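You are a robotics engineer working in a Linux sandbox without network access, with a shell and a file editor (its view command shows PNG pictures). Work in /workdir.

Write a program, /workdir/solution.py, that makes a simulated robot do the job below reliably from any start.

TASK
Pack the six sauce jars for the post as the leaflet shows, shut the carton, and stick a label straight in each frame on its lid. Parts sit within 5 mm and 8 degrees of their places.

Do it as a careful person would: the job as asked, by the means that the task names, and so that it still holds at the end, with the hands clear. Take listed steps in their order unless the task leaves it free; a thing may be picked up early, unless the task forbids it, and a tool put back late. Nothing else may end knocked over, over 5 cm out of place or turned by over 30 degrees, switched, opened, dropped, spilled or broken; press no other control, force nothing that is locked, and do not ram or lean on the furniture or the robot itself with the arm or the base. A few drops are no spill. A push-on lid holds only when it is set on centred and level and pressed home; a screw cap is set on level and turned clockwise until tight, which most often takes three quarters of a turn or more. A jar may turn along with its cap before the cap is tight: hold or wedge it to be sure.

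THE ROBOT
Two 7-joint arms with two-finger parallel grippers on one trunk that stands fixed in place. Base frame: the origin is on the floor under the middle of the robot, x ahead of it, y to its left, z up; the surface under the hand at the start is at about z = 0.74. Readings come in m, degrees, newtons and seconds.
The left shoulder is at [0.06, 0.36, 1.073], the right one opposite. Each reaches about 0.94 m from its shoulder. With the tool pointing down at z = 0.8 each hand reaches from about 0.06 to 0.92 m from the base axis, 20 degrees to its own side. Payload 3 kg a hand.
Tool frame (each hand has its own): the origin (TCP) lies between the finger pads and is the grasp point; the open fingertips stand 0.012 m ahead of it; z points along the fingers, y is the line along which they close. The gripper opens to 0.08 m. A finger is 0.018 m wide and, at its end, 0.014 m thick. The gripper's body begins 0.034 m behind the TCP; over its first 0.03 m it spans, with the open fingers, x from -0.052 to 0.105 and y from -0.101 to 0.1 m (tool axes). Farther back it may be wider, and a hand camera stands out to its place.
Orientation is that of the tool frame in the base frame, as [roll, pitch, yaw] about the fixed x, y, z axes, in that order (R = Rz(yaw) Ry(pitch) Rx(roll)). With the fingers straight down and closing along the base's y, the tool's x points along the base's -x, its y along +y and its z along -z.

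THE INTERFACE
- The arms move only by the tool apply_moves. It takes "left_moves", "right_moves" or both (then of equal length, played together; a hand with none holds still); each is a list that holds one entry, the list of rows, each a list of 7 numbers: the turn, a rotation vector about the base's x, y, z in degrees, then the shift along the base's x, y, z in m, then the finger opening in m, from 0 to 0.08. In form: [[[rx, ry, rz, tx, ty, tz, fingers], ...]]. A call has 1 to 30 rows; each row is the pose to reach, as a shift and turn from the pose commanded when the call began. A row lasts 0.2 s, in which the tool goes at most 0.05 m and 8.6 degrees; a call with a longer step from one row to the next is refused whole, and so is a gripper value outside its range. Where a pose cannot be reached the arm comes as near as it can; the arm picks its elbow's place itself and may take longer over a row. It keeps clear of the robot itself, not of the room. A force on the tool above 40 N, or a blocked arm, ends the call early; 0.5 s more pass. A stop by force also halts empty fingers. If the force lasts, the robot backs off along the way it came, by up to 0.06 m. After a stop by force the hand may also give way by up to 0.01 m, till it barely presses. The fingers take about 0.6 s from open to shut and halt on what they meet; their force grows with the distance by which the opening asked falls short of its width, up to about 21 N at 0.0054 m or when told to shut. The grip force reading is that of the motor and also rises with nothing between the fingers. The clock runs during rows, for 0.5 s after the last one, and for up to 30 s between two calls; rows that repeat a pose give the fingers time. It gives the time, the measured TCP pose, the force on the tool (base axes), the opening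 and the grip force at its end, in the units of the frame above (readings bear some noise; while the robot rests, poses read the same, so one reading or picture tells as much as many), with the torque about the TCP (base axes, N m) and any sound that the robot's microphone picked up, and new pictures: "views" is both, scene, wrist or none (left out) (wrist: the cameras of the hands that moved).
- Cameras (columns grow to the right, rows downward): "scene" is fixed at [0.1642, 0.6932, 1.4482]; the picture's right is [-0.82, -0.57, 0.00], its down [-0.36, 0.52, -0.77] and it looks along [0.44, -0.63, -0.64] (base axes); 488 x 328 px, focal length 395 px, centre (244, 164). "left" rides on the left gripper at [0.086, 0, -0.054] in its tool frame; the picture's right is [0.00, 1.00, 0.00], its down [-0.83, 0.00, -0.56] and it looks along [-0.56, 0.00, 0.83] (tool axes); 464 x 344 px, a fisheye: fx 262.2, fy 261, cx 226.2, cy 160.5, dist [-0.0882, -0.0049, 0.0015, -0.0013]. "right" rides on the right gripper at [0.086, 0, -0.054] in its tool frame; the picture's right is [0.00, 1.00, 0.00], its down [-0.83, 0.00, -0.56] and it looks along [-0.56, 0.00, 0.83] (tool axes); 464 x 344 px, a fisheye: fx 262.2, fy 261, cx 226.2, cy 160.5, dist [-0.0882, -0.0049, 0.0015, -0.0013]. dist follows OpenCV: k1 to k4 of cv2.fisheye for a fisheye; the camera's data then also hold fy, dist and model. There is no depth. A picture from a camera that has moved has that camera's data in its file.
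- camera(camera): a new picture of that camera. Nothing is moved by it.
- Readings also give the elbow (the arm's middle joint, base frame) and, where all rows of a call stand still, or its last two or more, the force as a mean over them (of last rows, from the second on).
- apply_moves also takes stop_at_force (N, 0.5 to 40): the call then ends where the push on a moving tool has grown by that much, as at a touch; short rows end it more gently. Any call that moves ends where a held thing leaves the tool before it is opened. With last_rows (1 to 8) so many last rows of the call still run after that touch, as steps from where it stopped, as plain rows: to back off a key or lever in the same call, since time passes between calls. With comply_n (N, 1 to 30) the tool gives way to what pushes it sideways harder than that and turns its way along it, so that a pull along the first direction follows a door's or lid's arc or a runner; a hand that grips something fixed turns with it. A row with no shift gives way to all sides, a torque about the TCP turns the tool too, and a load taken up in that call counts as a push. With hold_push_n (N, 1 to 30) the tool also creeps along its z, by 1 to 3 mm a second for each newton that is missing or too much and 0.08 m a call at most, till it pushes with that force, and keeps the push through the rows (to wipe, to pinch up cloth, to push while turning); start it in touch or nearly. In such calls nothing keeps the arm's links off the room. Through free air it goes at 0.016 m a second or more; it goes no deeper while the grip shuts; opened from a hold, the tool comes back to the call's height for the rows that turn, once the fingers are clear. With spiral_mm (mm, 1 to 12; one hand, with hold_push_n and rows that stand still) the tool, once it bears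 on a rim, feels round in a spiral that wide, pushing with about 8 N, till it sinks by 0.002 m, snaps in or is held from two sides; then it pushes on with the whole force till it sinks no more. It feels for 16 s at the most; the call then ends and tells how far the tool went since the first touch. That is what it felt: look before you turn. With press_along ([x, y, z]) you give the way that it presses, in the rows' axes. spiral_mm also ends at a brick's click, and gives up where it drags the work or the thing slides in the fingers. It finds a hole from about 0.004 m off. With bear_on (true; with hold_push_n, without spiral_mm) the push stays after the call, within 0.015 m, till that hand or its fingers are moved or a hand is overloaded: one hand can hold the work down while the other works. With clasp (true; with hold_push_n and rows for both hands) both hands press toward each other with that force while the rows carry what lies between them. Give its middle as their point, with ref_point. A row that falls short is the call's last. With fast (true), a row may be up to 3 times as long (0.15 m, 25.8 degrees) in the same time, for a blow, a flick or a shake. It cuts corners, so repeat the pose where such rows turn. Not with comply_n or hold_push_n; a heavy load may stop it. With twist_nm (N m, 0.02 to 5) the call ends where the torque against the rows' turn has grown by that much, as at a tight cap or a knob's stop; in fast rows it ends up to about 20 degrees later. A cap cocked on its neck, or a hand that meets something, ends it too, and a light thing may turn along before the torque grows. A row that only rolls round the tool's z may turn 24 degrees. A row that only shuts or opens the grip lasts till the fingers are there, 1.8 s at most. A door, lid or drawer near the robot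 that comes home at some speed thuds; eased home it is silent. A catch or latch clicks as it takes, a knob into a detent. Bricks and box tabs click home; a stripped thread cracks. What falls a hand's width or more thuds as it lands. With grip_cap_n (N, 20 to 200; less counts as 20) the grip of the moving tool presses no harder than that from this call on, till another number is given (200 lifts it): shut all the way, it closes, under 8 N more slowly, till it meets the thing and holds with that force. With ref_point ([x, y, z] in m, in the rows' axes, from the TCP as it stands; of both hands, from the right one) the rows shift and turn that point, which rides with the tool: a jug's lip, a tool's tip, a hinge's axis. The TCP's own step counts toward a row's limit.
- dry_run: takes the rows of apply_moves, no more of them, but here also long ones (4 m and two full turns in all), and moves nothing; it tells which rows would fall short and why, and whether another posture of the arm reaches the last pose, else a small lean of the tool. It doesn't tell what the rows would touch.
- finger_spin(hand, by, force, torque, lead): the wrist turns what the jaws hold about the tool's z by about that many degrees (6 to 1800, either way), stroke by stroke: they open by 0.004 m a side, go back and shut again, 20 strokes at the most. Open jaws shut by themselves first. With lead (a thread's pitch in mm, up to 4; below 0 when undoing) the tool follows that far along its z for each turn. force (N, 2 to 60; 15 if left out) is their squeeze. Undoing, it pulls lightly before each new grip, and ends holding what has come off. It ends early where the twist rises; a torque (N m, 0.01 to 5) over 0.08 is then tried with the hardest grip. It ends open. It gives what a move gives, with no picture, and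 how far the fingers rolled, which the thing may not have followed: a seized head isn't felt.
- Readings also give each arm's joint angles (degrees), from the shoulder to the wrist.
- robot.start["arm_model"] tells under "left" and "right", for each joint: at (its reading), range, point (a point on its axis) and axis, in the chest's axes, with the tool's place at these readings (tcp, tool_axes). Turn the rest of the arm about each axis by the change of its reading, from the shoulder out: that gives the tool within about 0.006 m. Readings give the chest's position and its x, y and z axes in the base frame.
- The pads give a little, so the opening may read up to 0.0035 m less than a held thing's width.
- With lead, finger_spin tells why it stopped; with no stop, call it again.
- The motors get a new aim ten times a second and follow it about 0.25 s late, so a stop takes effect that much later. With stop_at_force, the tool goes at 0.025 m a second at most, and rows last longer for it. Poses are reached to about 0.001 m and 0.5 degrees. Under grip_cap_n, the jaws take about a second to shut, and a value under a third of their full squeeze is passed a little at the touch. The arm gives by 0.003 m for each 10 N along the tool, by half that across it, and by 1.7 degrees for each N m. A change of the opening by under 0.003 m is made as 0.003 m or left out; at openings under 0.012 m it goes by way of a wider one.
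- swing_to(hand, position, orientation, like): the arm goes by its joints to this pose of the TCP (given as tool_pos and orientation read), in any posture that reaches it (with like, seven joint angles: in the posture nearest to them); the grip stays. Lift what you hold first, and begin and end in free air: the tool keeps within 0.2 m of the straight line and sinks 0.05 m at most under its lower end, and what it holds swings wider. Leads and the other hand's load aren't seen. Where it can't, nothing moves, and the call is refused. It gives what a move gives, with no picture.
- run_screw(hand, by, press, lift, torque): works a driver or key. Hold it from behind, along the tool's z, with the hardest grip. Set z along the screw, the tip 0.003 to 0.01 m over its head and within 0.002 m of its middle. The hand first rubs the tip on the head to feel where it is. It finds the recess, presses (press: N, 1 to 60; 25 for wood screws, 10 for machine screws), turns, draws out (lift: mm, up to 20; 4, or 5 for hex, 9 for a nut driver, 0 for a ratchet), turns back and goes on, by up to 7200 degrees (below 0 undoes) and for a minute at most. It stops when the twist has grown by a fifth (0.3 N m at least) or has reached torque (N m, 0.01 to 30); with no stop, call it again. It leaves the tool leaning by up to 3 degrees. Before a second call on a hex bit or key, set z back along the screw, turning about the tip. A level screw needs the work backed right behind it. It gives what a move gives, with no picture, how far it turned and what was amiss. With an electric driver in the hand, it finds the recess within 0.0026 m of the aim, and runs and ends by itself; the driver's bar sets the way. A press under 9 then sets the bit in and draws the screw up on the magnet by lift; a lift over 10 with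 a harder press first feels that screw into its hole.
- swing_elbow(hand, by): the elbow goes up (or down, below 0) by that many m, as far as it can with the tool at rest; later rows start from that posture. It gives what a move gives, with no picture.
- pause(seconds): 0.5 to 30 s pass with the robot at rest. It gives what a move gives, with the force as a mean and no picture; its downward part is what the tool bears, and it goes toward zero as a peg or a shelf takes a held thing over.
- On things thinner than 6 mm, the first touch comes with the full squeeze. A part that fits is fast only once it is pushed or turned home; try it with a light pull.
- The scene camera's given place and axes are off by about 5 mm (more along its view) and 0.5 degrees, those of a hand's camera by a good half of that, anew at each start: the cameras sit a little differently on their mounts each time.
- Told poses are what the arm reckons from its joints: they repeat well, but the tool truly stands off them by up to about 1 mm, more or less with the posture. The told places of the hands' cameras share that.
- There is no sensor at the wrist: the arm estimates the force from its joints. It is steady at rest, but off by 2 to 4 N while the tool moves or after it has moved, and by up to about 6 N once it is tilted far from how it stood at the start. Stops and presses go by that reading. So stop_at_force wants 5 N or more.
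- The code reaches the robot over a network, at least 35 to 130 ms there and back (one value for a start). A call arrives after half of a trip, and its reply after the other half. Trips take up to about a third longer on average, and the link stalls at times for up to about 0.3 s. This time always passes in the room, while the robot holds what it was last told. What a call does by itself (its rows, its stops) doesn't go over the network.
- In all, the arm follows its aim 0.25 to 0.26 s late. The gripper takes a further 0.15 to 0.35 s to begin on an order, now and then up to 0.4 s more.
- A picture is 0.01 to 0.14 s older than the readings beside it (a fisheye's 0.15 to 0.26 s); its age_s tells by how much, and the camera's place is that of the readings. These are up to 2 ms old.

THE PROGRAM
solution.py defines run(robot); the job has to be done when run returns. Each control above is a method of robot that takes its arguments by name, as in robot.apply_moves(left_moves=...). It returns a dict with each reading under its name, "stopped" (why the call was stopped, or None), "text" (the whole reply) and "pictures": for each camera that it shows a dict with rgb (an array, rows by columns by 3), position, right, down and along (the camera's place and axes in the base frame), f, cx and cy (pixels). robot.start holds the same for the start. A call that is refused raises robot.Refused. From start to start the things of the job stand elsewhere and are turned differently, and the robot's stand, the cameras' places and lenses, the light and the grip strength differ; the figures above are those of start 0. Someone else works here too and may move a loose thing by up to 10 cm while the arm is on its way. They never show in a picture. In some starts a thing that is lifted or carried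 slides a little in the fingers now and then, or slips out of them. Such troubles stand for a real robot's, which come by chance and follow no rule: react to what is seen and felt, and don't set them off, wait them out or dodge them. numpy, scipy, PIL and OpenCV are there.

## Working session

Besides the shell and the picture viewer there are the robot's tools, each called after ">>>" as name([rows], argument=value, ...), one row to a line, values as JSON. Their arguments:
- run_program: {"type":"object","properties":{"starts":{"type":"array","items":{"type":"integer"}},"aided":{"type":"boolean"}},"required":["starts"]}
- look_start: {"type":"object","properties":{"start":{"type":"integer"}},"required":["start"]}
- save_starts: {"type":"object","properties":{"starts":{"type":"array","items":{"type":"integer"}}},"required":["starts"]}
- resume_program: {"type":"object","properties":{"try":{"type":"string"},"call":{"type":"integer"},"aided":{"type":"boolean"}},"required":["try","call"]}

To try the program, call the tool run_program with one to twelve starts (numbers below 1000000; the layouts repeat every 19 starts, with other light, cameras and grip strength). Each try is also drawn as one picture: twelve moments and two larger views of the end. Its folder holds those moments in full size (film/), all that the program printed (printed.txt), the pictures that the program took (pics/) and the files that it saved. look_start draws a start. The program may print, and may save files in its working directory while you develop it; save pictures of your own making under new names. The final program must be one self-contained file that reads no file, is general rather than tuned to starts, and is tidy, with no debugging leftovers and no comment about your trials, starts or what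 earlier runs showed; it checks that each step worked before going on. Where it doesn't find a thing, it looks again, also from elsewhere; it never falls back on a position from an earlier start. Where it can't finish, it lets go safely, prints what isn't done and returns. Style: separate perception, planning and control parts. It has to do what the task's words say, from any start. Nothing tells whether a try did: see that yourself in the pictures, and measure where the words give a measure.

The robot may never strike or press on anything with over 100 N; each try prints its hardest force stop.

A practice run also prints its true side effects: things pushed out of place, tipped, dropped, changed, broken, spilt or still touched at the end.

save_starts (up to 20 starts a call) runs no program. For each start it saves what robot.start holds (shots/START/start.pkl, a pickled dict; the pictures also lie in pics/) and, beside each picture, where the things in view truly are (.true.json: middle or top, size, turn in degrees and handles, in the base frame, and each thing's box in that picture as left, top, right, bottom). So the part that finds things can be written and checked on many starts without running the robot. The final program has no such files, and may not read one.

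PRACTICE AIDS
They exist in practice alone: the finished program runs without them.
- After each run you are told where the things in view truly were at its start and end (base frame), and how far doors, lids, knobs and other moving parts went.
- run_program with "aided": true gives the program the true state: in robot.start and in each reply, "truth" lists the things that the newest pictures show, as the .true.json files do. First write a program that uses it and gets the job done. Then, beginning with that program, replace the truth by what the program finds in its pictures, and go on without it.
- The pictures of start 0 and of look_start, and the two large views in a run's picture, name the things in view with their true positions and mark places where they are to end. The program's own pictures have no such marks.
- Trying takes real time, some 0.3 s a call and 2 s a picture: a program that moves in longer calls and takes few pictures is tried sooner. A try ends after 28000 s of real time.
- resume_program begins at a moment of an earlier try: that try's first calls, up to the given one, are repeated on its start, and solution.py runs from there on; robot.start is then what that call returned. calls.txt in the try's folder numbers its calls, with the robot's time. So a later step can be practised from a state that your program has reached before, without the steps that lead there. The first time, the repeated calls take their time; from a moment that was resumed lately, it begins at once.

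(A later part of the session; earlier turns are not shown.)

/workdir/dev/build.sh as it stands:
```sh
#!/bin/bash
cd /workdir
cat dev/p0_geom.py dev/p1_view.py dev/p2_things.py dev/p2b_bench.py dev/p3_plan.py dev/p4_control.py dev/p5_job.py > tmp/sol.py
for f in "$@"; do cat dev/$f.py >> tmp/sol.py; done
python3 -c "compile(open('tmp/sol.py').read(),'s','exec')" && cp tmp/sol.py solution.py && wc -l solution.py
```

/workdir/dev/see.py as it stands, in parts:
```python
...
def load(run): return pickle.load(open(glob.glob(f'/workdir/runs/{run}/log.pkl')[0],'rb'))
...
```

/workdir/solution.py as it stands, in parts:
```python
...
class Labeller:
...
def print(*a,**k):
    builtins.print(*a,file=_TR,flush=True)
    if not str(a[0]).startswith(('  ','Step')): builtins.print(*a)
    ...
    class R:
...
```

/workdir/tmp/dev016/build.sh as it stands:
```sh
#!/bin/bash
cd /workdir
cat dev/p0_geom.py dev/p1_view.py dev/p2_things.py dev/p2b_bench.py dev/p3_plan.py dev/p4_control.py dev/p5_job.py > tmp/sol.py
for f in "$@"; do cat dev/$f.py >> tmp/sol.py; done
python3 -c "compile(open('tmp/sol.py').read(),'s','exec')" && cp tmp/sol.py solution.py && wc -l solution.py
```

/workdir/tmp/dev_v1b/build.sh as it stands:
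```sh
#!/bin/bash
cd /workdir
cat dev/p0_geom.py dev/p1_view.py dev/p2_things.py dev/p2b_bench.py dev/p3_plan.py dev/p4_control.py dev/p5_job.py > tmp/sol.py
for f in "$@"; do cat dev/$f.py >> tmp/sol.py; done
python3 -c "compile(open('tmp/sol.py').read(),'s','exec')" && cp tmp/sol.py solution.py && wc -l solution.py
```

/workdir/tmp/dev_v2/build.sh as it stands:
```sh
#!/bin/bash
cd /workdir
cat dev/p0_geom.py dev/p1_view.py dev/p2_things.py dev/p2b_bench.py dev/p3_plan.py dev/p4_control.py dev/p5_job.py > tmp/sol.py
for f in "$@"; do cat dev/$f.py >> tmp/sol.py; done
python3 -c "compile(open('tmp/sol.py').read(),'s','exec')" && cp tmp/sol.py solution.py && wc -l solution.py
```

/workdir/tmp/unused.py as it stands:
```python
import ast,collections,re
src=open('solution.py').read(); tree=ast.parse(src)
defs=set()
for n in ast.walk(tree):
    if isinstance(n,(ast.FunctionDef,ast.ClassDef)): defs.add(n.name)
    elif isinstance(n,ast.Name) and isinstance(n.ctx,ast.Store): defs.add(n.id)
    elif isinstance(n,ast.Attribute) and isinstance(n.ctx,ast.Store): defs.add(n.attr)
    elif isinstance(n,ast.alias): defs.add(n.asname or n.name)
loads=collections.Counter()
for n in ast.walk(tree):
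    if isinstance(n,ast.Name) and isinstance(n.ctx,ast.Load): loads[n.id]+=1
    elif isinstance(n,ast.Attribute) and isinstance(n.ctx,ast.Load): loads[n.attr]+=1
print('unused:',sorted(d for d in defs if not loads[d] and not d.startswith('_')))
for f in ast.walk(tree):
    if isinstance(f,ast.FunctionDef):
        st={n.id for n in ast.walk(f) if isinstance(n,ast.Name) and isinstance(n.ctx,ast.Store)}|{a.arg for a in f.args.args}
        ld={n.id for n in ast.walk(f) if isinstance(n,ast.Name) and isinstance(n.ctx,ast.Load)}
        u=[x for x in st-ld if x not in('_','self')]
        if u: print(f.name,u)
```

```bash
cd /workdir && dev/build.sh && cp solution.py tmp/final_v3.py && n=$(grep -n -m1 "Setback: a pose" runs/054_start210/trace.txt | cut -d: -f1); sed -n "$((n-1)),$((n+20))p" runs/054_start210/trace.txt | cut -c1-330; python3 tmp/unused.py; awk 'length>120' solution.py | wc -l; grep -n -E "open\(|pickle|truth|_LOG" solution.py
```

```text
2067 solution.py
  #126 t241.3 l move<aim<insert n11 [630.1 -47.6 838.2 | -179.9 -39.6 89.2] e[-0.5, 1.2, 1.1] F[0.2, -0.1, 0.1] op0.0024 gf33.0 el[26, 74, 43, 45, -65, 106, -34] ['left hand out of reach, approached as far as the arm can: row 8 (row 8: the arm would meet the other arm; short by 0.002 m and 4.0 degrees)']
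Setback: a pose was out of reach.
  #127 t243.5 l move<back_off<recovering n8 [630.8 -47.4 865.0 | -179.9 -40.1 89.2] e[0.7, 0.2, 0.0] F[-0.4, 1.0, -1.4] op0.0024 gf33.4 el[27, 72, 43, 44, -65, 108, -35] 
  #128 t244.8 r move<back_off<recovering n4 [516.6 -233.3 947.4 | 179.7 37.0 -120.1] e[-0.1, 0.3, 0.0] F[-0.5, -0.4, 0.3] op0.0801 gf0.0 el[-22, -6, 35, 149, 76, 30, -112] 
  #129 t245.6 r move<travel<recovering n19 [516.7 -234.0 964.6 | 179.7 37.0 -120.1] e[96.7, 226.0, -75.4] F[-0.8, 0.9, 1.2] op0.0801 gf0.1 el[-22, -9, 35, 149, 73, 33, -109] ['right hand out of reach, approached as far as the arm can: row 1 (row 1: the arm would meet the other arm; short by 0.014 m and 0.0 degrees)']
  #130 t248.5 l move<travel<recovering n30 [630.5 -47.1 974.0 | -179.8 -40.1 89.2] e[184.2, -478.7, -66.0] F[-0.3, 0.0, -1.1] op0.0024 gf33.0 el[30, 65, 42, 39, -62, 116, -41] ['left hand out of reach, approached as far as the arm can: row 6 (row 6: the arm would meet the other arm; short by 0.022 m and 0.0 degrees)']
  #131 t252.6 r move<travel<use n18 [420.4 -459.6 1040.1 | 180.0 0.0 180.0] e[0.4, 0.4, 0.1] F[-0.7, -0.4, 0.3] op0.0801 gf0.1 el[-56, -36, 38, 151, 25, 61, -36] 
Setback: the hand cannot bring the short divider to its place.
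  #132 t254.2 l move<back_off<recovering n5 [630.1 -47.3 984.1 | -179.9 -40.1 89.2] e[-0.4, -0.2, 0.1] F[1.2, -0.6, -1.5] op0.0024 gf33.4 el[30, 65, 41, 37, -62, 117, -42] 
  #133 t255.8 r move<back_off<recovering n5 [420.3 -459.2 1049.7 | 180.0 0.0 180.0] e[-0.1, 0.4, -0.4] F[-2.0, -0.7, -0.6] op0.0801 gf0.0 el[-56, -37, 38, 150, 24, 63, -36] 
  #134 t260.6 l move<travel<set_down n21 [471.2 171.1 826.9 | 179.9 0.4 93.3] e[-0.5, -0.2, -0.2] F[0.2, -0.1, 0.4] op0.0024 gf33.0 el[-50, 38, 67, 141, -61, 39, -20] 
  #135 t263.7 l move<set_down<put_back n13 [472.0 171.7 777.6 | 179.9 0.4 93.4] e[0.3, 0.4, 1.5] F[-1.1, -1.3, -0.8] op0.0024 gf33.1 el[-42, 43, 56, 138, -70, 36, -15] ["stopped in row 12 (left hand): the force on the tool changed by as much as was asked; the commanded pose now lies on the row's line, as far along as the tool go
  #136 t265.0 l set_fingers<let_go<set_down n2 [471.9 171.7 777.6 | 179.9 0.4 93.4] e[-0.1, 0.0, 0.0] F[-1.2, -1.5, -1.1] op0.0202 gf0.1 el[-42, 43, 56, 138, -70, 36, -15] 
  #137 t267.8 l move<set_down<put_back n11 [472.1 172.1 847.0 | 179.9 0.4 93.4] e[0.1, 0.4, -0.6] F[-1.1, -1.2, -0.2] op0.0202 gf0.1 el[-53, 35, 71, 142, -57, 40, -23] 
  #138 t270.1 l move<travel<approach n6 [468.3 227.3 864.7 | -179.7 0.0 93.4] e[-0.0, 0.1, -0.3] F[-0.1, -0.4, 0.4] op0.0173 gf0.1 el[-69, 33, 80, 147, -55, 42, -30] 
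  #139 PIC 46 l locate<approach<pick
    confirm short divider -> True sup 1.00/73 [470.2 198.1 747.0 | -0.0 0.0 -86.7] moved [1.1 0.2 -0.0 | -0.0 0.0 -0.0] TRUE-est [-0.2, 1.9, 0.0] yaw -0.3
  #140 t271.6 l move<approach<pick n3 [468.1 226.3 864.7 | 179.8 -0.1 93.3] e[-0.5, 0.3, -0.3] F[1.0, -1.8, 1.4] op0.0173 gf0.0 el[-68, 33, 80, 147, -55, 41, -30] 
  #141 t275.0 l move<approach<pick n14 [468.7 225.9 809.1 | 179.8 -0.1 93.3] e[0.1, -0.1, 0.1] F[-0.7, -0.5, 0.1] op0.0173 gf0.0 el[-56, 37, 64, 144, -66, 37, -23] 
  #142 PIC 47 l pick<fetch<pack_one
    confirm short divider -> True sup 1.00/72 [470.2 199.3 747.0 | -0.0 0.0 -86.7] moved [-1.2 0.1 0.0 | -0.0 -0.0 -0.0] TRUE-est [-0.2, 0.7, 0.0] yaw -0.3
    confirm short divider -> True sup 0.99/143 [470.2 199.2 747.0 | -0.0 0.0 -86.7] moved [0.0 -0.0 0.0 | -0.0 0.0 0.0] TRUE-est [-0.2, 0.8, 0.0] yaw -0.3
unused: ['run']
0
```

>>> run_program(starts=[211,213,218,221,223,225,227,228,229,233,235,241])

```text
start 211: the program ran to its end; ended at 1040 s after 470 calls; force stops 0; side effects: none; picture: runs/055_start211/film.png
truly, at the start (base frame, m): jar carton middle [0.713, 0.096, 0.763], turned -95.0 degrees; foam pad middle [0.516, 0.138, 0.745], turned 19.0 degrees; long divider middle [0.537, 0.365, 0.764], turned -88.0 degrees; short divider middle [0.495, 0.363, 0.764], turned -88.0 degrees; short divider middle [0.453, 0.362, 0.764], turned -88.0 degrees; net sleeve middle [0.447, -0.027, 0.764], turned -41.0 degrees; sauce jar middle [0.646, -0.06, 0.775], turned -145.0 degrees; net sleeve middle [0.421, -0.134, 0.764], turned 24.0 degrees; sauce jar middle [0.611, -0.155, 0.775], turned -109.0 degrees; net sleeve middle [0.527, -0.24, 0.764], turned 11.0 degrees; sauce jar middle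 [0.615, -0.234, 0.775], turned -96.0 degrees; net sleeve middle [0.545, -0.069, 0.764], turned -172.0 degrees; sauce jar middle [0.76, -0.052, 0.775], turned -83.0 degrees; net sleeve middle [0.512, -0.156, 0.764], turned 45.0 degrees; sauce jar middle [0.689, -0.165, 0.775], turned -45.0 degrees; net sleeve middle [0.823, -0.221, 0.764], turned -137.0 degrees
truly, at the end (base frame, m): jar carton middle [0.715, 0.093, 0.763], turned -94.0 degrees; carton lid middle [0.716, 0.094, 0.815], turned 86.0 degrees; address label middle [0.721, 0.149, 0.831], turned -95.0 degrees; fragile label middle [0.714, 0.039, 0.831], turned -94.0 degrees; blue label roll middle [0.543, 0.593, 0.76], turned -10.0 degrees; divider stand middle [0.495, 0.363, 0.749], turned -88.0 degrees; red label roll middle [0.633, 0.593, 0.76], turned -90.0 degrees; spool middle [0.633, 0.683, 0.78], turned -90.0 degrees; spool block middle [0.633, 0.683, 0.747], turned -90.0 degrees; yellow label roll middle [0.723, 0.593, 0.76], turned -50.0 degrees; spool middle [0.723, 0.683, 0.78], turned -90.0 degrees
Step: finding the things.
Step: the foam pad.
Step: the long divider.
Step: the short dividers.
Step: the net sleeves.
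Step: the jars.
Step: the lid.
Step: the address label.
Step: the fragile label.
The parcel is packed, shut and labelled.

start 213: the program ran to its end; ended at 1120 s after 501 calls; force stops 0; side effects: none; picture: runs/055_start213/film.png
truly, at the start (base frame, m): jar carton middle [0.608, 0.007, 0.763], turned -90.0 degrees; foam pad middle [0.408, 0.02, 0.745], turned 119.0 degrees; long divider middle [0.435, 0.236, 0.764], turned -124.0 degrees; short divider middle [0.4, 0.26, 0.764], turned -124.0 degrees; short divider middle [0.365, 0.284, 0.764], turned -124.0 degrees; net sleeve middle [0.367, -0.157, 0.764], turned 97.0 degrees; sauce jar middle [0.601, 0.173, 0.775], turned -14.0 degrees; net sleeve middle [0.339, -0.24, 0.764], turned 29.0 degrees; sauce jar middle [0.542, -0.195, 0.775], turned -105.0 degrees; net sleeve middle [0.358, -0.328, 0.764], turned 120.0 degrees; sauce jar middle [0.592, -0.333, 0.775], turned 23.0 degrees; net sleeve middle [0.452, -0.144, 0.764], turned 138.0 degrees; sauce jar middle [0.677, -0.165, 0.775], turned -77.0 degrees; net sleeve middle [0.433, -0.245, 0.764], turned 172.0 degrees; sauce jar middle [0.679, -0.234, 0.775], turned -78.0 degrees; net sleeve middle [0.443, -0.319, 0.764], turned -175.0 degrees
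truly, at the end (base frame, m): jar carton middle [0.609, 0.004, 0.763], turned -89.0 degrees; carton lid middle [0.61, 0.004, 0.815], turned 91.0 degrees; address label middle [0.609, 0.059, 0.831], turned -89.0 degrees; fragile label middle [0.613, -0.051, 0.831], turned -89.0 degrees; blue label roll middle [0.443, 0.493, 0.76], turned -10.0 degrees; red label roll middle [0.533, 0.493, 0.76], turned -90.0 degrees; spool block middle [0.533, 0.583, 0.747], turned -90.0 degrees; yellow label roll middle [0.623, 0.493, 0.76], turned -50.0 degrees; spool middle [0.623, 0.583, 0.78], turned -90.0 degrees; divider stand middle [0.4, 0.26, 0.749], turned -124.0 degrees; rubber rod middle [0.353, 0.805, 0.757], turned 0.0 degrees; rod rest middle [0.376, 0.805, 0.749], turned -90.0 degrees
Step: finding the things.
Step: the foam pad.
Step: the long divider.
Step: the short dividers.
Step: the net sleeves.
Setback: the net sleeve slipped out of the fingers.
Step: the jars.
Setback: the sauce jar slipped out of the fingers.
Step: the lid.
Step: the address label.
Step: the fragile label.
The parcel is packed, shut and labelled.

start 218: the program ran to its end; ended at 1115 s after 481 calls; force stops 0; side effects: none; picture: runs/055_start218/film.png
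truly, at the start (base frame, m): jar carton middle [0.615, 0.16, 0.763], turned -89.0 degrees; foam pad middle [0.416, 0.18, 0.745], turned -103.0 degrees; long divider middle [0.459, 0.421, 0.764], turned -68.0 degrees; short divider middle [0.42, 0.405, 0.764], turned -68.0 degrees; short divider middle [0.381, 0.389, 0.764], turned -68.0 degrees; net sleeve middle [0.36, 0.014, 0.764], turned 97.0 degrees; sauce jar middle [0.566, -0.003, 0.775], turned -138.0 degrees; net sleeve middle [0.342, -0.101, 0.764], turned -3.0 degrees; sauce jar middle [0.541, -0.105, 0.775], turned -127.0 degrees; net sleeve middle [0.373, -0.184, 0.764], turned -8.0 degrees; sauce jar middle [0.545, -0.194, 0.775], turned 142.0 degrees; net sleeve middle [0.445, 0.02, 0.764], turned 93.0 degrees; sauce jar middle [0.651, -0.012, 0.775], turned -81.0 degrees; net sleeve middle [0.43, -0.075, 0.764], turned 149.0 degrees; sauce jar middle [0.642, -0.083, 0.775], turned -54.0 degrees; net sleeve middle [0.449, -0.188, 0.764], turned -173.0 degrees
truly, at the end (base frame, m): jar carton middle [0.618, 0.156, 0.763], turned -89.0 degrees; carton lid middle [0.616, 0.157, 0.815], turned -89.0 degrees; address label middle [0.615, 0.212, 0.831], turned -88.0 degrees; fragile label middle [0.618, 0.102, 0.831], turned -89.0 degrees; divider stand middle [0.421, 0.405, 0.749], turned -68.0 degrees; blue label roll middle [0.443, 0.643, 0.76], turned -10.0 degrees; red label roll middle [0.533, 0.643, 0.76], turned -90.0 degrees; yellow label roll middle [0.623, 0.643, 0.76], turned -50.0 degrees; spool block middle [0.533, 0.733, 0.747], turned -90.0 degrees; spool middle [0.623, 0.733, 0.78], turned -90.0 degrees
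Step: finding the things.
Step: the foam pad.
Step: the long divider.
Step: the short dividers.
Step: the net sleeves.
Step: the jars.
Step: the lid.
Step: the address label.
Setback: the fingers did not get hold of the address label.
Step: the fragile label.
The parcel is packed, shut and labelled.

start 221: the program ran to its end; ended at 1001 s after 465 calls; force stops 1, the hardest at 40 N; side effects: none; picture: runs/055_start221/film.png
truly, at the start (base frame, m): jar carton middle [0.645, -0.059, 0.763], turned -89.0 degrees; foam pad middle [0.472, 0.028, 0.745], turned -78.0 degrees; long divider middle [0.522, 0.247, 0.764], turned -89.0 degrees; short divider middle [0.48, 0.246, 0.764], turned -89.0 degrees; short divider middle [0.438, 0.245, 0.764], turned -89.0 degrees; net sleeve middle [0.386, -0.167, 0.764], turned 59.0 degrees; sauce jar middle [0.598, -0.215, 0.775], turned -140.0 degrees; net sleeve middle [0.407, -0.25, 0.764], turned 102.0 degrees; sauce jar middle [0.634, -0.318, 0.775], turned -38.0 degrees; net sleeve middle [0.43, -0.347, 0.764], turned 91.0 degrees; sauce jar middle [0.581, -0.389, 0.775], turned -80.0 degrees; net sleeve middle [0.503, -0.207, 0.764], turned 161.0 degrees; sauce jar middle [0.683, -0.206, 0.775], turned 32.0 degrees; net sleeve middle [0.543, -0.296, 0.764], turned 88.0 degrees; sauce jar middle [0.715, -0.285, 0.775], turned 24.0 degrees; net sleeve middle [0.501, -0.373, 0.764], turned 177.0 degrees
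truly, at the end (base frame, m): jar carton middle [0.648, -0.062, 0.763], turned -88.0 degrees; carton lid middle [0.647, -0.063, 0.815], turned -88.0 degrees; address label middle [0.645, -0.008, 0.831], turned -87.0 degrees; fragile label middle [0.65, -0.118, 0.831], turned -88.0 degrees; spool middle [0.583, 0.533, 0.78], turned -90.0 degrees; red label roll middle [0.583, 0.443, 0.76], turned -90.0 degrees; spool block middle [0.583, 0.533, 0.747], turned -90.0 degrees; spool middle [0.673, 0.533, 0.78], turned -90.0 degrees; yellow label roll middle [0.673, 0.443, 0.76], turned -50.0 degrees; divider stand middle [0.48, 0.248, 0.749], turned -88.0 degrees; dispenser base middle [0.633, 0.755, 0.763], turned -90.0 degrees
Step: finding the things.
Step: the foam pad.
Step: the long divider.
Step: the short dividers.
Step: the net sleeves.
Setback: the net sleeve cannot be lined up with its place.
Step: the jars.
Step: the lid.
Step: the address label.
Step: the fragile label.
The parcel is packed, shut and labelled.

start 223: the program ran to its end; ended at 1162 s after 515 calls; force stops 0; side effects: none; picture: runs/055_start223/film.png
truly, at the start (base frame, m): jar carton middle [0.545, 0.011, 0.763], turned -95.0 degrees; foam pad middle [0.35, 0.026, 0.745], turned -90.0 degrees; long divider middle [0.402, 0.253, 0.764], turned -84.0 degrees; short divider middle [0.36, 0.249, 0.764], turned -84.0 degrees; short divider middle [0.318, 0.244, 0.764], turned -84.0 degrees; net sleeve middle [0.306, -0.127, 0.764], turned 90.0 degrees; sauce jar middle [0.485, -0.149, 0.775], turned -144.0 degrees; net sleeve middle [0.289, -0.223, 0.764], turned -4.0 degrees; sauce jar middle [0.603, -0.35, 0.775], turned 1.0 degrees; net sleeve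 middle [0.308, -0.322, 0.764], turned 116.0 degrees; sauce jar middle [0.527, -0.351, 0.775], turned -88.0 degrees; net sleeve middle [0.398, -0.165, 0.764], turned 150.0 degrees; sauce jar middle [0.586, -0.161, 0.775], turned 107.0 degrees; net sleeve middle [0.395, -0.245, 0.764], turned 97.0 degrees; sauce jar middle [0.615, -0.26, 0.775], turned -147.0 degrees; net sleeve middle [0.414, -0.338, 0.764], turned 178.0 degrees
truly, at the end (base frame, m): jar carton middle [0.578, -0.043, 0.763], turned -98.0 degrees; carton lid middle [0.579, -0.042, 0.815], turned -98.0 degrees; address label middle [0.588, 0.013, 0.831], turned -98.0 degrees; fragile label middle [0.572, -0.096, 0.831], turned -99.0 degrees; spool block middle [0.483, 0.583, 0.747], turned -90.0 degrees; yellow label roll middle [0.573, 0.493, 0.76], turned -50.0 degrees; spool middle [0.573, 0.583, 0.78], turned -90.0 degrees; divider stand middle [0.36, 0.249, 0.749], turned -83.0 degrees
Step: finding the things.
Step: the foam pad.
Step: the long divider.
Setback: the long divider does not go in.
Setback: the long divider does not go in.
Step: the short dividers.
Step: the net sleeves.
Step: the jars.
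Step: the lid.
Step: the address label.
Step: the fragile label.
The parcel is packed, shut and labelled.

start 225: the program ran to its end; ended at 1045 s after 482 calls; force stops 1, the hardest at 40 N; side effects: none; picture: runs/055_start225/film.png
truly, at the start (base frame, m): jar carton middle [0.615, 0.096, 0.763], turned -95.0 degrees; foam pad middle [0.425, 0.131, 0.745], turned 113.0 degrees; long divider middle [0.471, 0.352, 0.764], turned -73.0 degrees; short divider middle [0.431, 0.339, 0.764], turned -73.0 degrees; short divider middle [0.391, 0.326, 0.764], turned -73.0 degrees; net sleeve middle [0.349, -0.031, 0.764], turned -90.0 degrees; sauce jar middle [0.543, -0.082, 0.775], turned 14.0 degrees; net sleeve middle [0.366, -0.145, 0.764], turned 110.0 degrees; sauce jar middle [0.552, -0.161, 0.775], turned 161.0 degrees; net sleeve middle [0.37, -0.235, 0.764], turned 124.0 degrees; sauce jar middle [0.587, -0.238, 0.775], turned 46.0 degrees; net sleeve middle [0.426, -0.06, 0.764], turned 158.0 degrees; sauce jar middle [0.657, -0.065, 0.775], turned -39.0 degrees; net sleeve middle [0.466, -0.151, 0.764], turned 165.0 degrees; sauce jar middle [0.649, -0.155, 0.775], turned -103.0 degrees; net sleeve middle [0.455, -0.243, 0.764], turned 170.0 degrees
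truly, at the end (base frame, m): jar carton middle [0.616, 0.093, 0.763], turned -94.0 degrees; carton lid middle [0.617, 0.092, 0.815], turned 86.0 degrees; address label middle [0.621, 0.148, 0.831], turned -94.0 degrees; fragile label middle [0.615, 0.038, 0.831], turned -94.0 degrees; blue label roll middle [0.443, 0.593, 0.76], turned -10.0 degrees; divider stand middle [0.431, 0.339, 0.749], turned -73.0 degrees; yellow label roll middle [0.623, 0.593, 0.76], turned -50.0 degrees; clip disc middle [0.366, 0.715, 0.748], turned 90.0 degrees
Step: finding the things.
Step: the foam pad.
Step: the long divider.
Step: the short dividers.
Step: the net sleeves.
Setback: the net sleeve cannot be seen over its place.
Step: the jars.
Step: the lid.
Step: the address label.
Step: the fragile label.
The parcel is packed, shut and labelled.

start 227: the program ran to its end; ended at 991 s after 462 calls; force stops 0; side effects: none; picture: runs/055_start227/film.png
truly, at the start (base frame, m): jar carton middle [0.709, 0.059, 0.763], turned -86.0 degrees; foam pad middle [0.545, 0.051, 0.745], turned -89.0 degrees; long divider middle [0.544, 0.254, 0.764], turned -67.0 degrees; short divider middle [0.505, 0.238, 0.764], turned -67.0 degrees; short divider middle [0.466, 0.221, 0.764], turned -67.0 degrees; net sleeve middle [0.422, -0.051, 0.764], turned 152.0 degrees; sauce jar middle [0.635, -0.114, 0.775], turned -157.0 degrees; net sleeve middle [0.461, -0.17, 0.764], turned 99.0 degrees; sauce jar middle [0.707, -0.266, 0.775], turned 91.0 degrees; net sleeve middle [0.438, -0.268, 0.764], turned -80.0 degrees; sauce jar middle [0.803, -0.253, 0.775], turned 174.0 degrees; net sleeve middle [0.545, -0.109, 0.764], turned 159.0 degrees; sauce jar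 middle [0.725, -0.104, 0.775], turned 7.0 degrees; net sleeve middle [0.587, -0.193, 0.764], turned 167.0 degrees; sauce jar middle [0.71, -0.193, 0.775], turned -41.0 degrees; net sleeve middle [0.541, -0.288, 0.764], turned -63.0 degrees
truly, at the end (base frame, m): jar carton middle [0.712, 0.057, 0.763], turned -84.0 degrees; carton lid middle [0.71, 0.056, 0.815], turned -84.0 degrees; address label middle [0.706, 0.112, 0.831], turned -84.0 degrees; fragile label middle [0.716, 0.002, 0.831], turned -84.0 degrees; blue label roll middle [0.543, 0.543, 0.76], turned -10.0 degrees; spool middle [0.543, 0.633, 0.78], turned -90.0 degrees; red label roll middle [0.633, 0.543, 0.76], turned -90.0 degrees; spool middle [0.633, 0.633, 0.78], turned -90.0 degrees; spool block middle [0.633, 0.633, 0.747], turned -90.0 degrees; divider stand middle [0.506, 0.238, 0.749], turned -66.0 degrees; yellow label roll middle [0.723, 0.543, 0.76], turned -50.0 degrees; spool middle [0.723, 0.633, 0.78], turned -90.0 degrees
Step: finding the things.
Step: the foam pad.
Step: the long divider.
Step: the short dividers.
Step: the net sleeves.
Step: the jars.
Step: the lid.
Step: the address label.
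Step: the fragile label.
The parcel is packed, shut and labelled.

start 228: the program ran to its end; ended at 1074 s after 480 calls; force stops 0; side effects: none; picture: runs/055_start228/film.png
truly, at the start (base frame, m): jar carton middle [0.654, -0.001, 0.763], turned -90.0 degrees; foam pad middle [0.455, 0.018, 0.745], turned -100.0 degrees; long divider middle [0.535, 0.299, 0.764], turned -101.0 degrees; short divider middle [0.493, 0.307, 0.764], turned -101.0 degrees; short divider middle [0.452, 0.315, 0.764], turned -101.0 degrees; net sleeve middle [0.396, -0.159, 0.764], turned 85.0 degrees; sauce jar middle [0.586, -0.164, 0.775], turned -130.0 degrees; net sleeve middle [0.418, -0.246, 0.764], turned 107.0 degrees; sauce jar middle [0.59, -0.252, 0.775], turned -111.0 degrees; net sleeve middle [0.418, -0.33, 0.764], turned 124.0 degrees; sauce jar middle [0.586, -0.343, 0.775], turned -97.0 degrees; net sleeve middle [0.497, -0.129, 0.764], turned 118.0 degrees; sauce jar middle [0.698, -0.167, 0.775], turned -67.0 degrees; net sleeve middle [0.501, -0.212, 0.764], turned 170.0 degrees; sauce jar middle [0.708, -0.243, 0.775], turned -36.0 degrees; net sleeve middle [0.516, -0.337, 0.764], turned -172.0 degrees
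truly, at the end (base frame, m): jar carton middle [0.654, -0.004, 0.763], turned -89.0 degrees; carton lid middle [0.656, -0.005, 0.815], turned -89.0 degrees; address label middle [0.656, 0.051, 0.831], turned -89.0 degrees; fragile label middle [0.658, -0.059, 0.831], turned -89.0 degrees; red label roll middle [0.583, 0.493, 0.76], turned -90.0 degrees; spool block middle [0.583, 0.583, 0.747], turned -90.0 degrees; divider stand middle [0.493, 0.307, 0.749], turned -101.0 degrees; yellow label roll middle [0.673, 0.493, 0.76], turned -50.0 degrees; spool middle [0.673, 0.583, 0.78], turned -90.0 degrees; locking bar middle [0.505, 0.805, 0.746], turned -89.0 degrees
Step: finding the things.
Step: the foam pad.
Step: the long divider.
Step: the short dividers.
Step: the net sleeves.
Setback: the net sleeve is no longer under the hand.
Step: the jars.
Step: the lid.
Step: the address label.
Step: the fragile label.
The parcel is packed, shut and labelled.

start 229: the program ran to its end; ended at 1045 s after 496 calls; force stops 0; side effects: none; picture: runs/055_start229/film.png
truly, at the start (base frame, m): jar carton middle [0.665, -0.011, 0.763], turned -1.0 degrees; foam pad middle [0.472, -0.018, 0.745], turned 100.0 degrees; long divider middle [0.555, 0.205, 0.764], turned -87.0 degrees; short divider middle [0.513, 0.202, 0.764], turned -87.0 degrees; short divider middle [0.471, 0.2, 0.764], turned -87.0 degrees; net sleeve middle [0.477, -0.163, 0.764], turned 79.0 degrees; sauce jar middle [0.648, -0.286, 0.775], turned -92.0 degrees; net sleeve middle [0.446, -0.24, 0.764], turned -178.0 degrees; sauce jar middle [0.752, -0.244, 0.775], turned 94.0 degrees; net sleeve middle [0.464, -0.327, 0.764], turned 130.0 degrees; sauce jar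 middle [0.657, -0.366, 0.775], turned -43.0 degrees; net sleeve middle [0.737, -0.135, 0.764], turned 167.0 degrees; sauce jar middle [0.651, -0.212, 0.775], turned 140.0 degrees; net sleeve middle [0.568, -0.251, 0.764], turned 180.0 degrees; sauce jar middle [0.867, -0.311, 0.775], turned 71.0 degrees; net sleeve middle [0.548, -0.339, 0.764], turned 172.0 degrees
truly, at the end (base frame, m): jar carton middle [0.664, -0.011, 0.763], turned -1.0 degrees; carton lid middle [0.663, -0.011, 0.815], turned 0.0 degrees; address label middle [0.719, -0.015, 0.831], turned 179.0 degrees; fragile label middle [0.607, -0.013, 0.831], turned 180.0 degrees; blue label roll middle [0.543, 0.493, 0.76], turned -10.0 degrees; clip disc middle [0.466, 0.615, 0.748], turned 90.0 degrees; red label roll middle [0.633, 0.493, 0.76], turned -90.0 degrees; spool middle [0.633, 0.583, 0.78], turned -90.0 degrees; spool block middle [0.633, 0.583, 0.747], turned -90.0 degrees; yellow label roll middle [0.723, 0.493, 0.76], turned -50.0 degrees; spool middle [0.723, 0.583, 0.78], turned -90.0 degrees; divider stand middle [0.517, 0.203, 0.749], turned -88.0 degrees
Step: finding the things.
Step: the foam pad.
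Step: the long divider.
Step: the short dividers.
Step: the net sleeves.
Setback: the net sleeve slipped out of the fingers.
Step: the jars.
Setback: the sauce jar slipped out of the fingers.
Step: the lid.
Step: the address label.
Step: the fragile label.
The parcel is packed, shut and labelled.

start 233: the program ran to its end; ended at 1069 s after 466 calls; force stops 0; side effects: none; picture: runs/055_start233/film.png
truly, at the start (base frame, m): jar carton middle [0.56, 0.106, 0.763], turned -89.0 degrees; foam pad middle [0.403, 0.077, 0.745], turned -95.0 degrees; long divider middle [0.385, 0.38, 0.764], turned -90.0 degrees; short divider middle [0.343, 0.38, 0.764], turned -90.0 degrees; short divider middle [0.301, 0.38, 0.764], turned -90.0 degrees; net sleeve middle [0.29, -0.066, 0.764], turned 90.0 degrees; sauce jar middle [0.538, -0.063, 0.775], turned -95.0 degrees; net sleeve middle [0.315, -0.142, 0.764], turned 88.0 degrees; sauce jar middle [0.496, -0.188, 0.775], turned -88.0 degrees; net sleeve middle [0.259, -0.228, 0.764], turned -28.0 degrees; sauce jar middle [0.486, -0.266, 0.775], turned -64.0 degrees; net sleeve middle [0.407, -0.224, 0.764], turned -82.0 degrees; sauce jar middle [0.618, -0.051, 0.775], turned -83.0 degrees; net sleeve middle [0.405, -0.124, 0.764], turned 136.0 degrees; sauce jar middle [0.59, -0.17, 0.775], turned 97.0 degrees; net sleeve middle [0.672, -0.235, 0.764], turned 52.0 degrees
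truly, at the end (base frame, m): jar carton middle [0.562, 0.104, 0.763], turned -87.0 degrees; carton lid middle [0.564, 0.104, 0.815], turned -87.0 degrees; address label middle [0.562, 0.161, 0.831], turned -87.0 degrees; fragile label middle [0.568, 0.05, 0.831], turned -88.0 degrees; blue label roll middle [0.393, 0.593, 0.76], turned -10.0 degrees; red label roll middle [0.483, 0.593, 0.76], turned -90.0 degrees; divider stand middle [0.343, 0.38, 0.749], turned -89.0 degrees; spool middle [0.393, 0.683, 0.78], turned -90.0 degrees; spool middle [0.483, 0.683, 0.78], turned -90.0 degrees; spool block middle [0.483, 0.683, 0.747], turned -90.0 degrees; spool middle [0.573, 0.683, 0.78], turned -90.0 degrees; clip disc middle [0.316, 0.715, 0.748], turned 90.0 degrees; label feeder middle [0.719, 0.449, 0.782], turned -117.0 degrees
Step: finding the things.
Step: the foam pad.
Step: the long divider.
Step: the short dividers.
Setback: a pose was out of reach.
Step: the net sleeves.
Step: the jars.
Step: the lid.
Step: the address label.
Step: the fragile label.
The parcel is packed, shut and labelled.

start 235: the program ran to its end; ended at 1082 s after 479 calls; force stops 0; side effects: none; picture: runs/055_start235/film.png
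truly, at the start (base frame, m): jar carton middle [0.564, 0.152, 0.763], turned -84.0 degrees; foam pad middle [0.314, 0.192, 0.745], turned -92.0 degrees; long divider middle [0.411, 0.351, 0.764], turned -97.0 degrees; short divider middle [0.369, 0.357, 0.764], turned -97.0 degrees; short divider middle [0.328, 0.362, 0.764], turned -97.0 degrees; net sleeve middle [0.314, 0.042, 0.764], turned -61.0 degrees; sauce jar middle [0.506, -0.004, 0.775], turned -159.0 degrees; net sleeve middle [0.323, -0.081, 0.764], turned 141.0 degrees; sauce jar middle [0.522, -0.127, 0.775], turned 150.0 degrees; net sleeve middle [0.31, -0.231, 0.764], turned 132.0 degrees; sauce jar middle [0.475, -0.206, 0.775], turned -93.0 degrees; net sleeve middle [0.422, 0.022, 0.764], turned 127.0 degrees; sauce jar middle [0.586, -0.012, 0.775], turned -83.0 degrees; net sleeve middle [0.412, -0.094, 0.764], turned -30.0 degrees; sauce jar middle [0.604, -0.114, 0.775], turned -103.0 degrees; net sleeve middle [0.399, -0.188, 0.764], turned 167.0 degrees
truly, at the end (base frame, m): jar carton middle [0.565, 0.15, 0.763], turned -83.0 degrees; carton lid middle [0.565, 0.149, 0.815], turned -84.0 degrees; address label middle [0.558, 0.205, 0.831], turned -83.0 degrees; fragile label middle [0.572, 0.095, 0.831], turned -83.0 degrees; divider stand middle [0.369, 0.357, 0.749], turned -97.0 degrees; label feeder middle [0.784, 0.469, 0.782], turned -90.0 degrees
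Step: finding the things.
Step: the foam pad.
Step: the long divider.
Step: the short dividers.
Step: the net sleeves.
Step: the jars.
Setback: the sauce jar slipped out of the fingers.
Step: the lid.
Step: the address label.
Step: the fragile label.
The parcel is packed, shut and labelled.

start 241: the program ran to its end; ended at 1018 s after 466 calls; force stops 0; side effects: none; picture: runs/055_start241/film.png
truly, at the start (base frame, m): jar carton middle [0.626, 0.053, 0.763], turned -95.0 degrees; foam pad middle [0.428, 0.075, 0.745], turned -100.0 degrees; long divider middle [0.44, 0.285, 0.764], turned -100.0 degrees; short divider middle [0.399, 0.292, 0.764], turned -100.0 degrees; short divider middle [0.357, 0.299, 0.764], turned -100.0 degrees; net sleeve middle [0.375, -0.087, 0.764], turned 94.0 degrees; sauce jar middle [0.548, -0.115, 0.775], turned -140.0 degrees; net sleeve middle [0.36, -0.169, 0.764], turned -153.0 degrees; sauce jar middle [0.547, -0.196, 0.775], turned -117.0 degrees; net sleeve middle [0.368, -0.28, 0.764], turned 124.0 degrees; sauce jar middle [0.585, -0.269, 0.775], turned 169.0 degrees; net sleeve middle [0.465, -0.11, 0.764], turned -8.0 degrees; sauce jar middle [0.661, -0.098, 0.775], turned -65.0 degrees; net sleeve middle [0.454, -0.197, 0.764], turned 155.0 degrees; sauce jar middle [0.695, -0.218, 0.775], turned -77.0 degrees; net sleeve middle [0.713, -0.292, 0.764], turned 6.0 degrees
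truly, at the end (base frame, m): jar carton middle [0.63, 0.049, 0.763], turned -94.0 degrees; carton lid middle [0.629, 0.05, 0.815], turned 86.0 degrees; address label middle [0.633, 0.104, 0.831], turned -94.0 degrees; fragile label middle [0.626, -0.006, 0.831], turned -94.0 degrees; clip disc middle [0.366, 0.665, 0.748], turned 90.0 degrees; spool block middle [0.533, 0.633, 0.747], turned -90.0 degrees; yellow label roll middle [0.623, 0.543, 0.76], turned -50.0 degrees; divider stand middle [0.398, 0.292, 0.749], turned -100.0 degrees; spool middle [0.623, 0.633, 0.78], turned -90.0 degrees
Step: finding the things.
Step: the foam pad.
Step: the long divider.
Step: the short dividers.
Step: the net sleeves.
Step: the jars.
Step: the lid.
Step: the address label.
Step: the fragile label.
The parcel is packed, shut and labelled.
```

```bash
cd /workdir && cmp solution.py tmp/final_v3.py && cmp solution.py runs/055_start211/solution.py && cat > dev/check055.py <<'EOF'
import glob,cv2,numpy as np,os,json
E={211:((.716,.094,86),(.721,.149,-95),(.714,.039,-94)),213:((.610,.004,91),(.609,.059,-89),(.613,-.051,-89)),
218:((.616,.157,-89),(.615,.212,-88),(.618,.102,-89)),221:((.647,-.063,-88),(.645,-.008,-87),(.650,-.118,-88)),
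223:((.579,-.042,-98),(.588,.013,-98),(.572,-.096,-99)),225:((.617,.092,86),(.621,.148,-94),(.615,.038,-94)),
227:((.710,.056,-84),(.706,.112,-84),(.716,.002,-84)),228:((.656,-.005,-89),(.656,.051,-89),(.658,-.059,-89)),
229:((.663,-.011,0),(.719,-.015,179),(.607,-.013,180)),233:((.564,.104,-87),(.562,.161,-87),(.568,.050,-88)),
235:((.565,.149,-84),(.558,.205,-83),(.572,.095,-83)),241:((.629,.050,86),(.633,.104,-94),(.626,-.006,-94))}
def sheet(ims,f): cv2.imwrite(f,np.vstack([np.hstack(ims[i:i+4]) for i in range(0,len(ims),4)]))
def lit(f,txt):
    im=cv2.imread(f); im=np.clip(im*(110/np.percentile(im,70)),0,255).astype(np.uint8)
    cv2.putText(im,txt,(5,16),0,0.55,(0,255,255),2); return im
A=[];Bm=[]
for s,(lid,*labs) in E.items():
    a=np.radians(lid[2]); R=np.array([[np.cos(a),np.sin(a)],[-np.sin(a),np.cos(a)]]); o=[]
    for l in labs:
        d=R@(np.array(l[:2])-lid[:2])*1000; o.append((round(float(np.hypot(abs(d[0])-55,d[1])),1),(l[2]-lid[2]+90)%180-90))
    print(s,'label offset mm, degrees:',o)
    fs=sorted(glob.glob(f'runs/055_start{s}/pics/*_left.png')+glob.glob(f'runs/055_start{s}/pics/*_right.png'))
    for f in fs[::-1]:
        p=np.array(json.load(open(f[:-3]+'json'))['position'])
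        b=cv2.blur(cv2.imread(f),(5,5)).astype(float)+4
        g=((b[...,0]/b[...,1]<0.5)&(b[...,2]/b[...,1]<1.35)&(b[...,2]>b[...,1])&(b[...,1]>45)).mean()
        if np.linalg.norm(p[:2]-lid[:2])<0.2 and g>0.035: break
    A.append(lit(f,f'{s} {os.path.basename(f)}')); Bm.append(lit(fs[-1],f'{s} {os.path.basename(fs[-1])}'))
sheet(A,'tmp/a.png'); sheet(Bm,'tmp/b.png')
EOF
python3 dev/check055.py
```

```text
211 label offset mm, degrees: [(1.2, -1), (1.8, 0)]
213 label offset mm, degrees: [(0.0, 0), (2.0, 0)]
218 label offset mm, degrees: [(0.0, 1), (1.0, 0)]
221 label offset mm, degrees: [(0.1, 1), (1.1, 0)]
223 label offset mm, degrees: [(1.4, 0), (0.8, -1)]
225 label offset mm, degrees: [(1.1, 0), (2.0, 0)]
227 label offset mm, degrees: [(2.2, 0), (0.7, 0)]
228 label offset mm, degrees: [(1.4, 0), (1.4, 0)]
229 label offset mm, degrees: [(4.1, -1), (2.2, 0)]
233 label offset mm, degrees: [(2.3, 0), (1.5, -1)]
235 label offset mm, degrees: [(1.8, 1), (1.4, 1)]
241 label offset mm, degrees: [(0.9, 0), (1.4, 0)]
```

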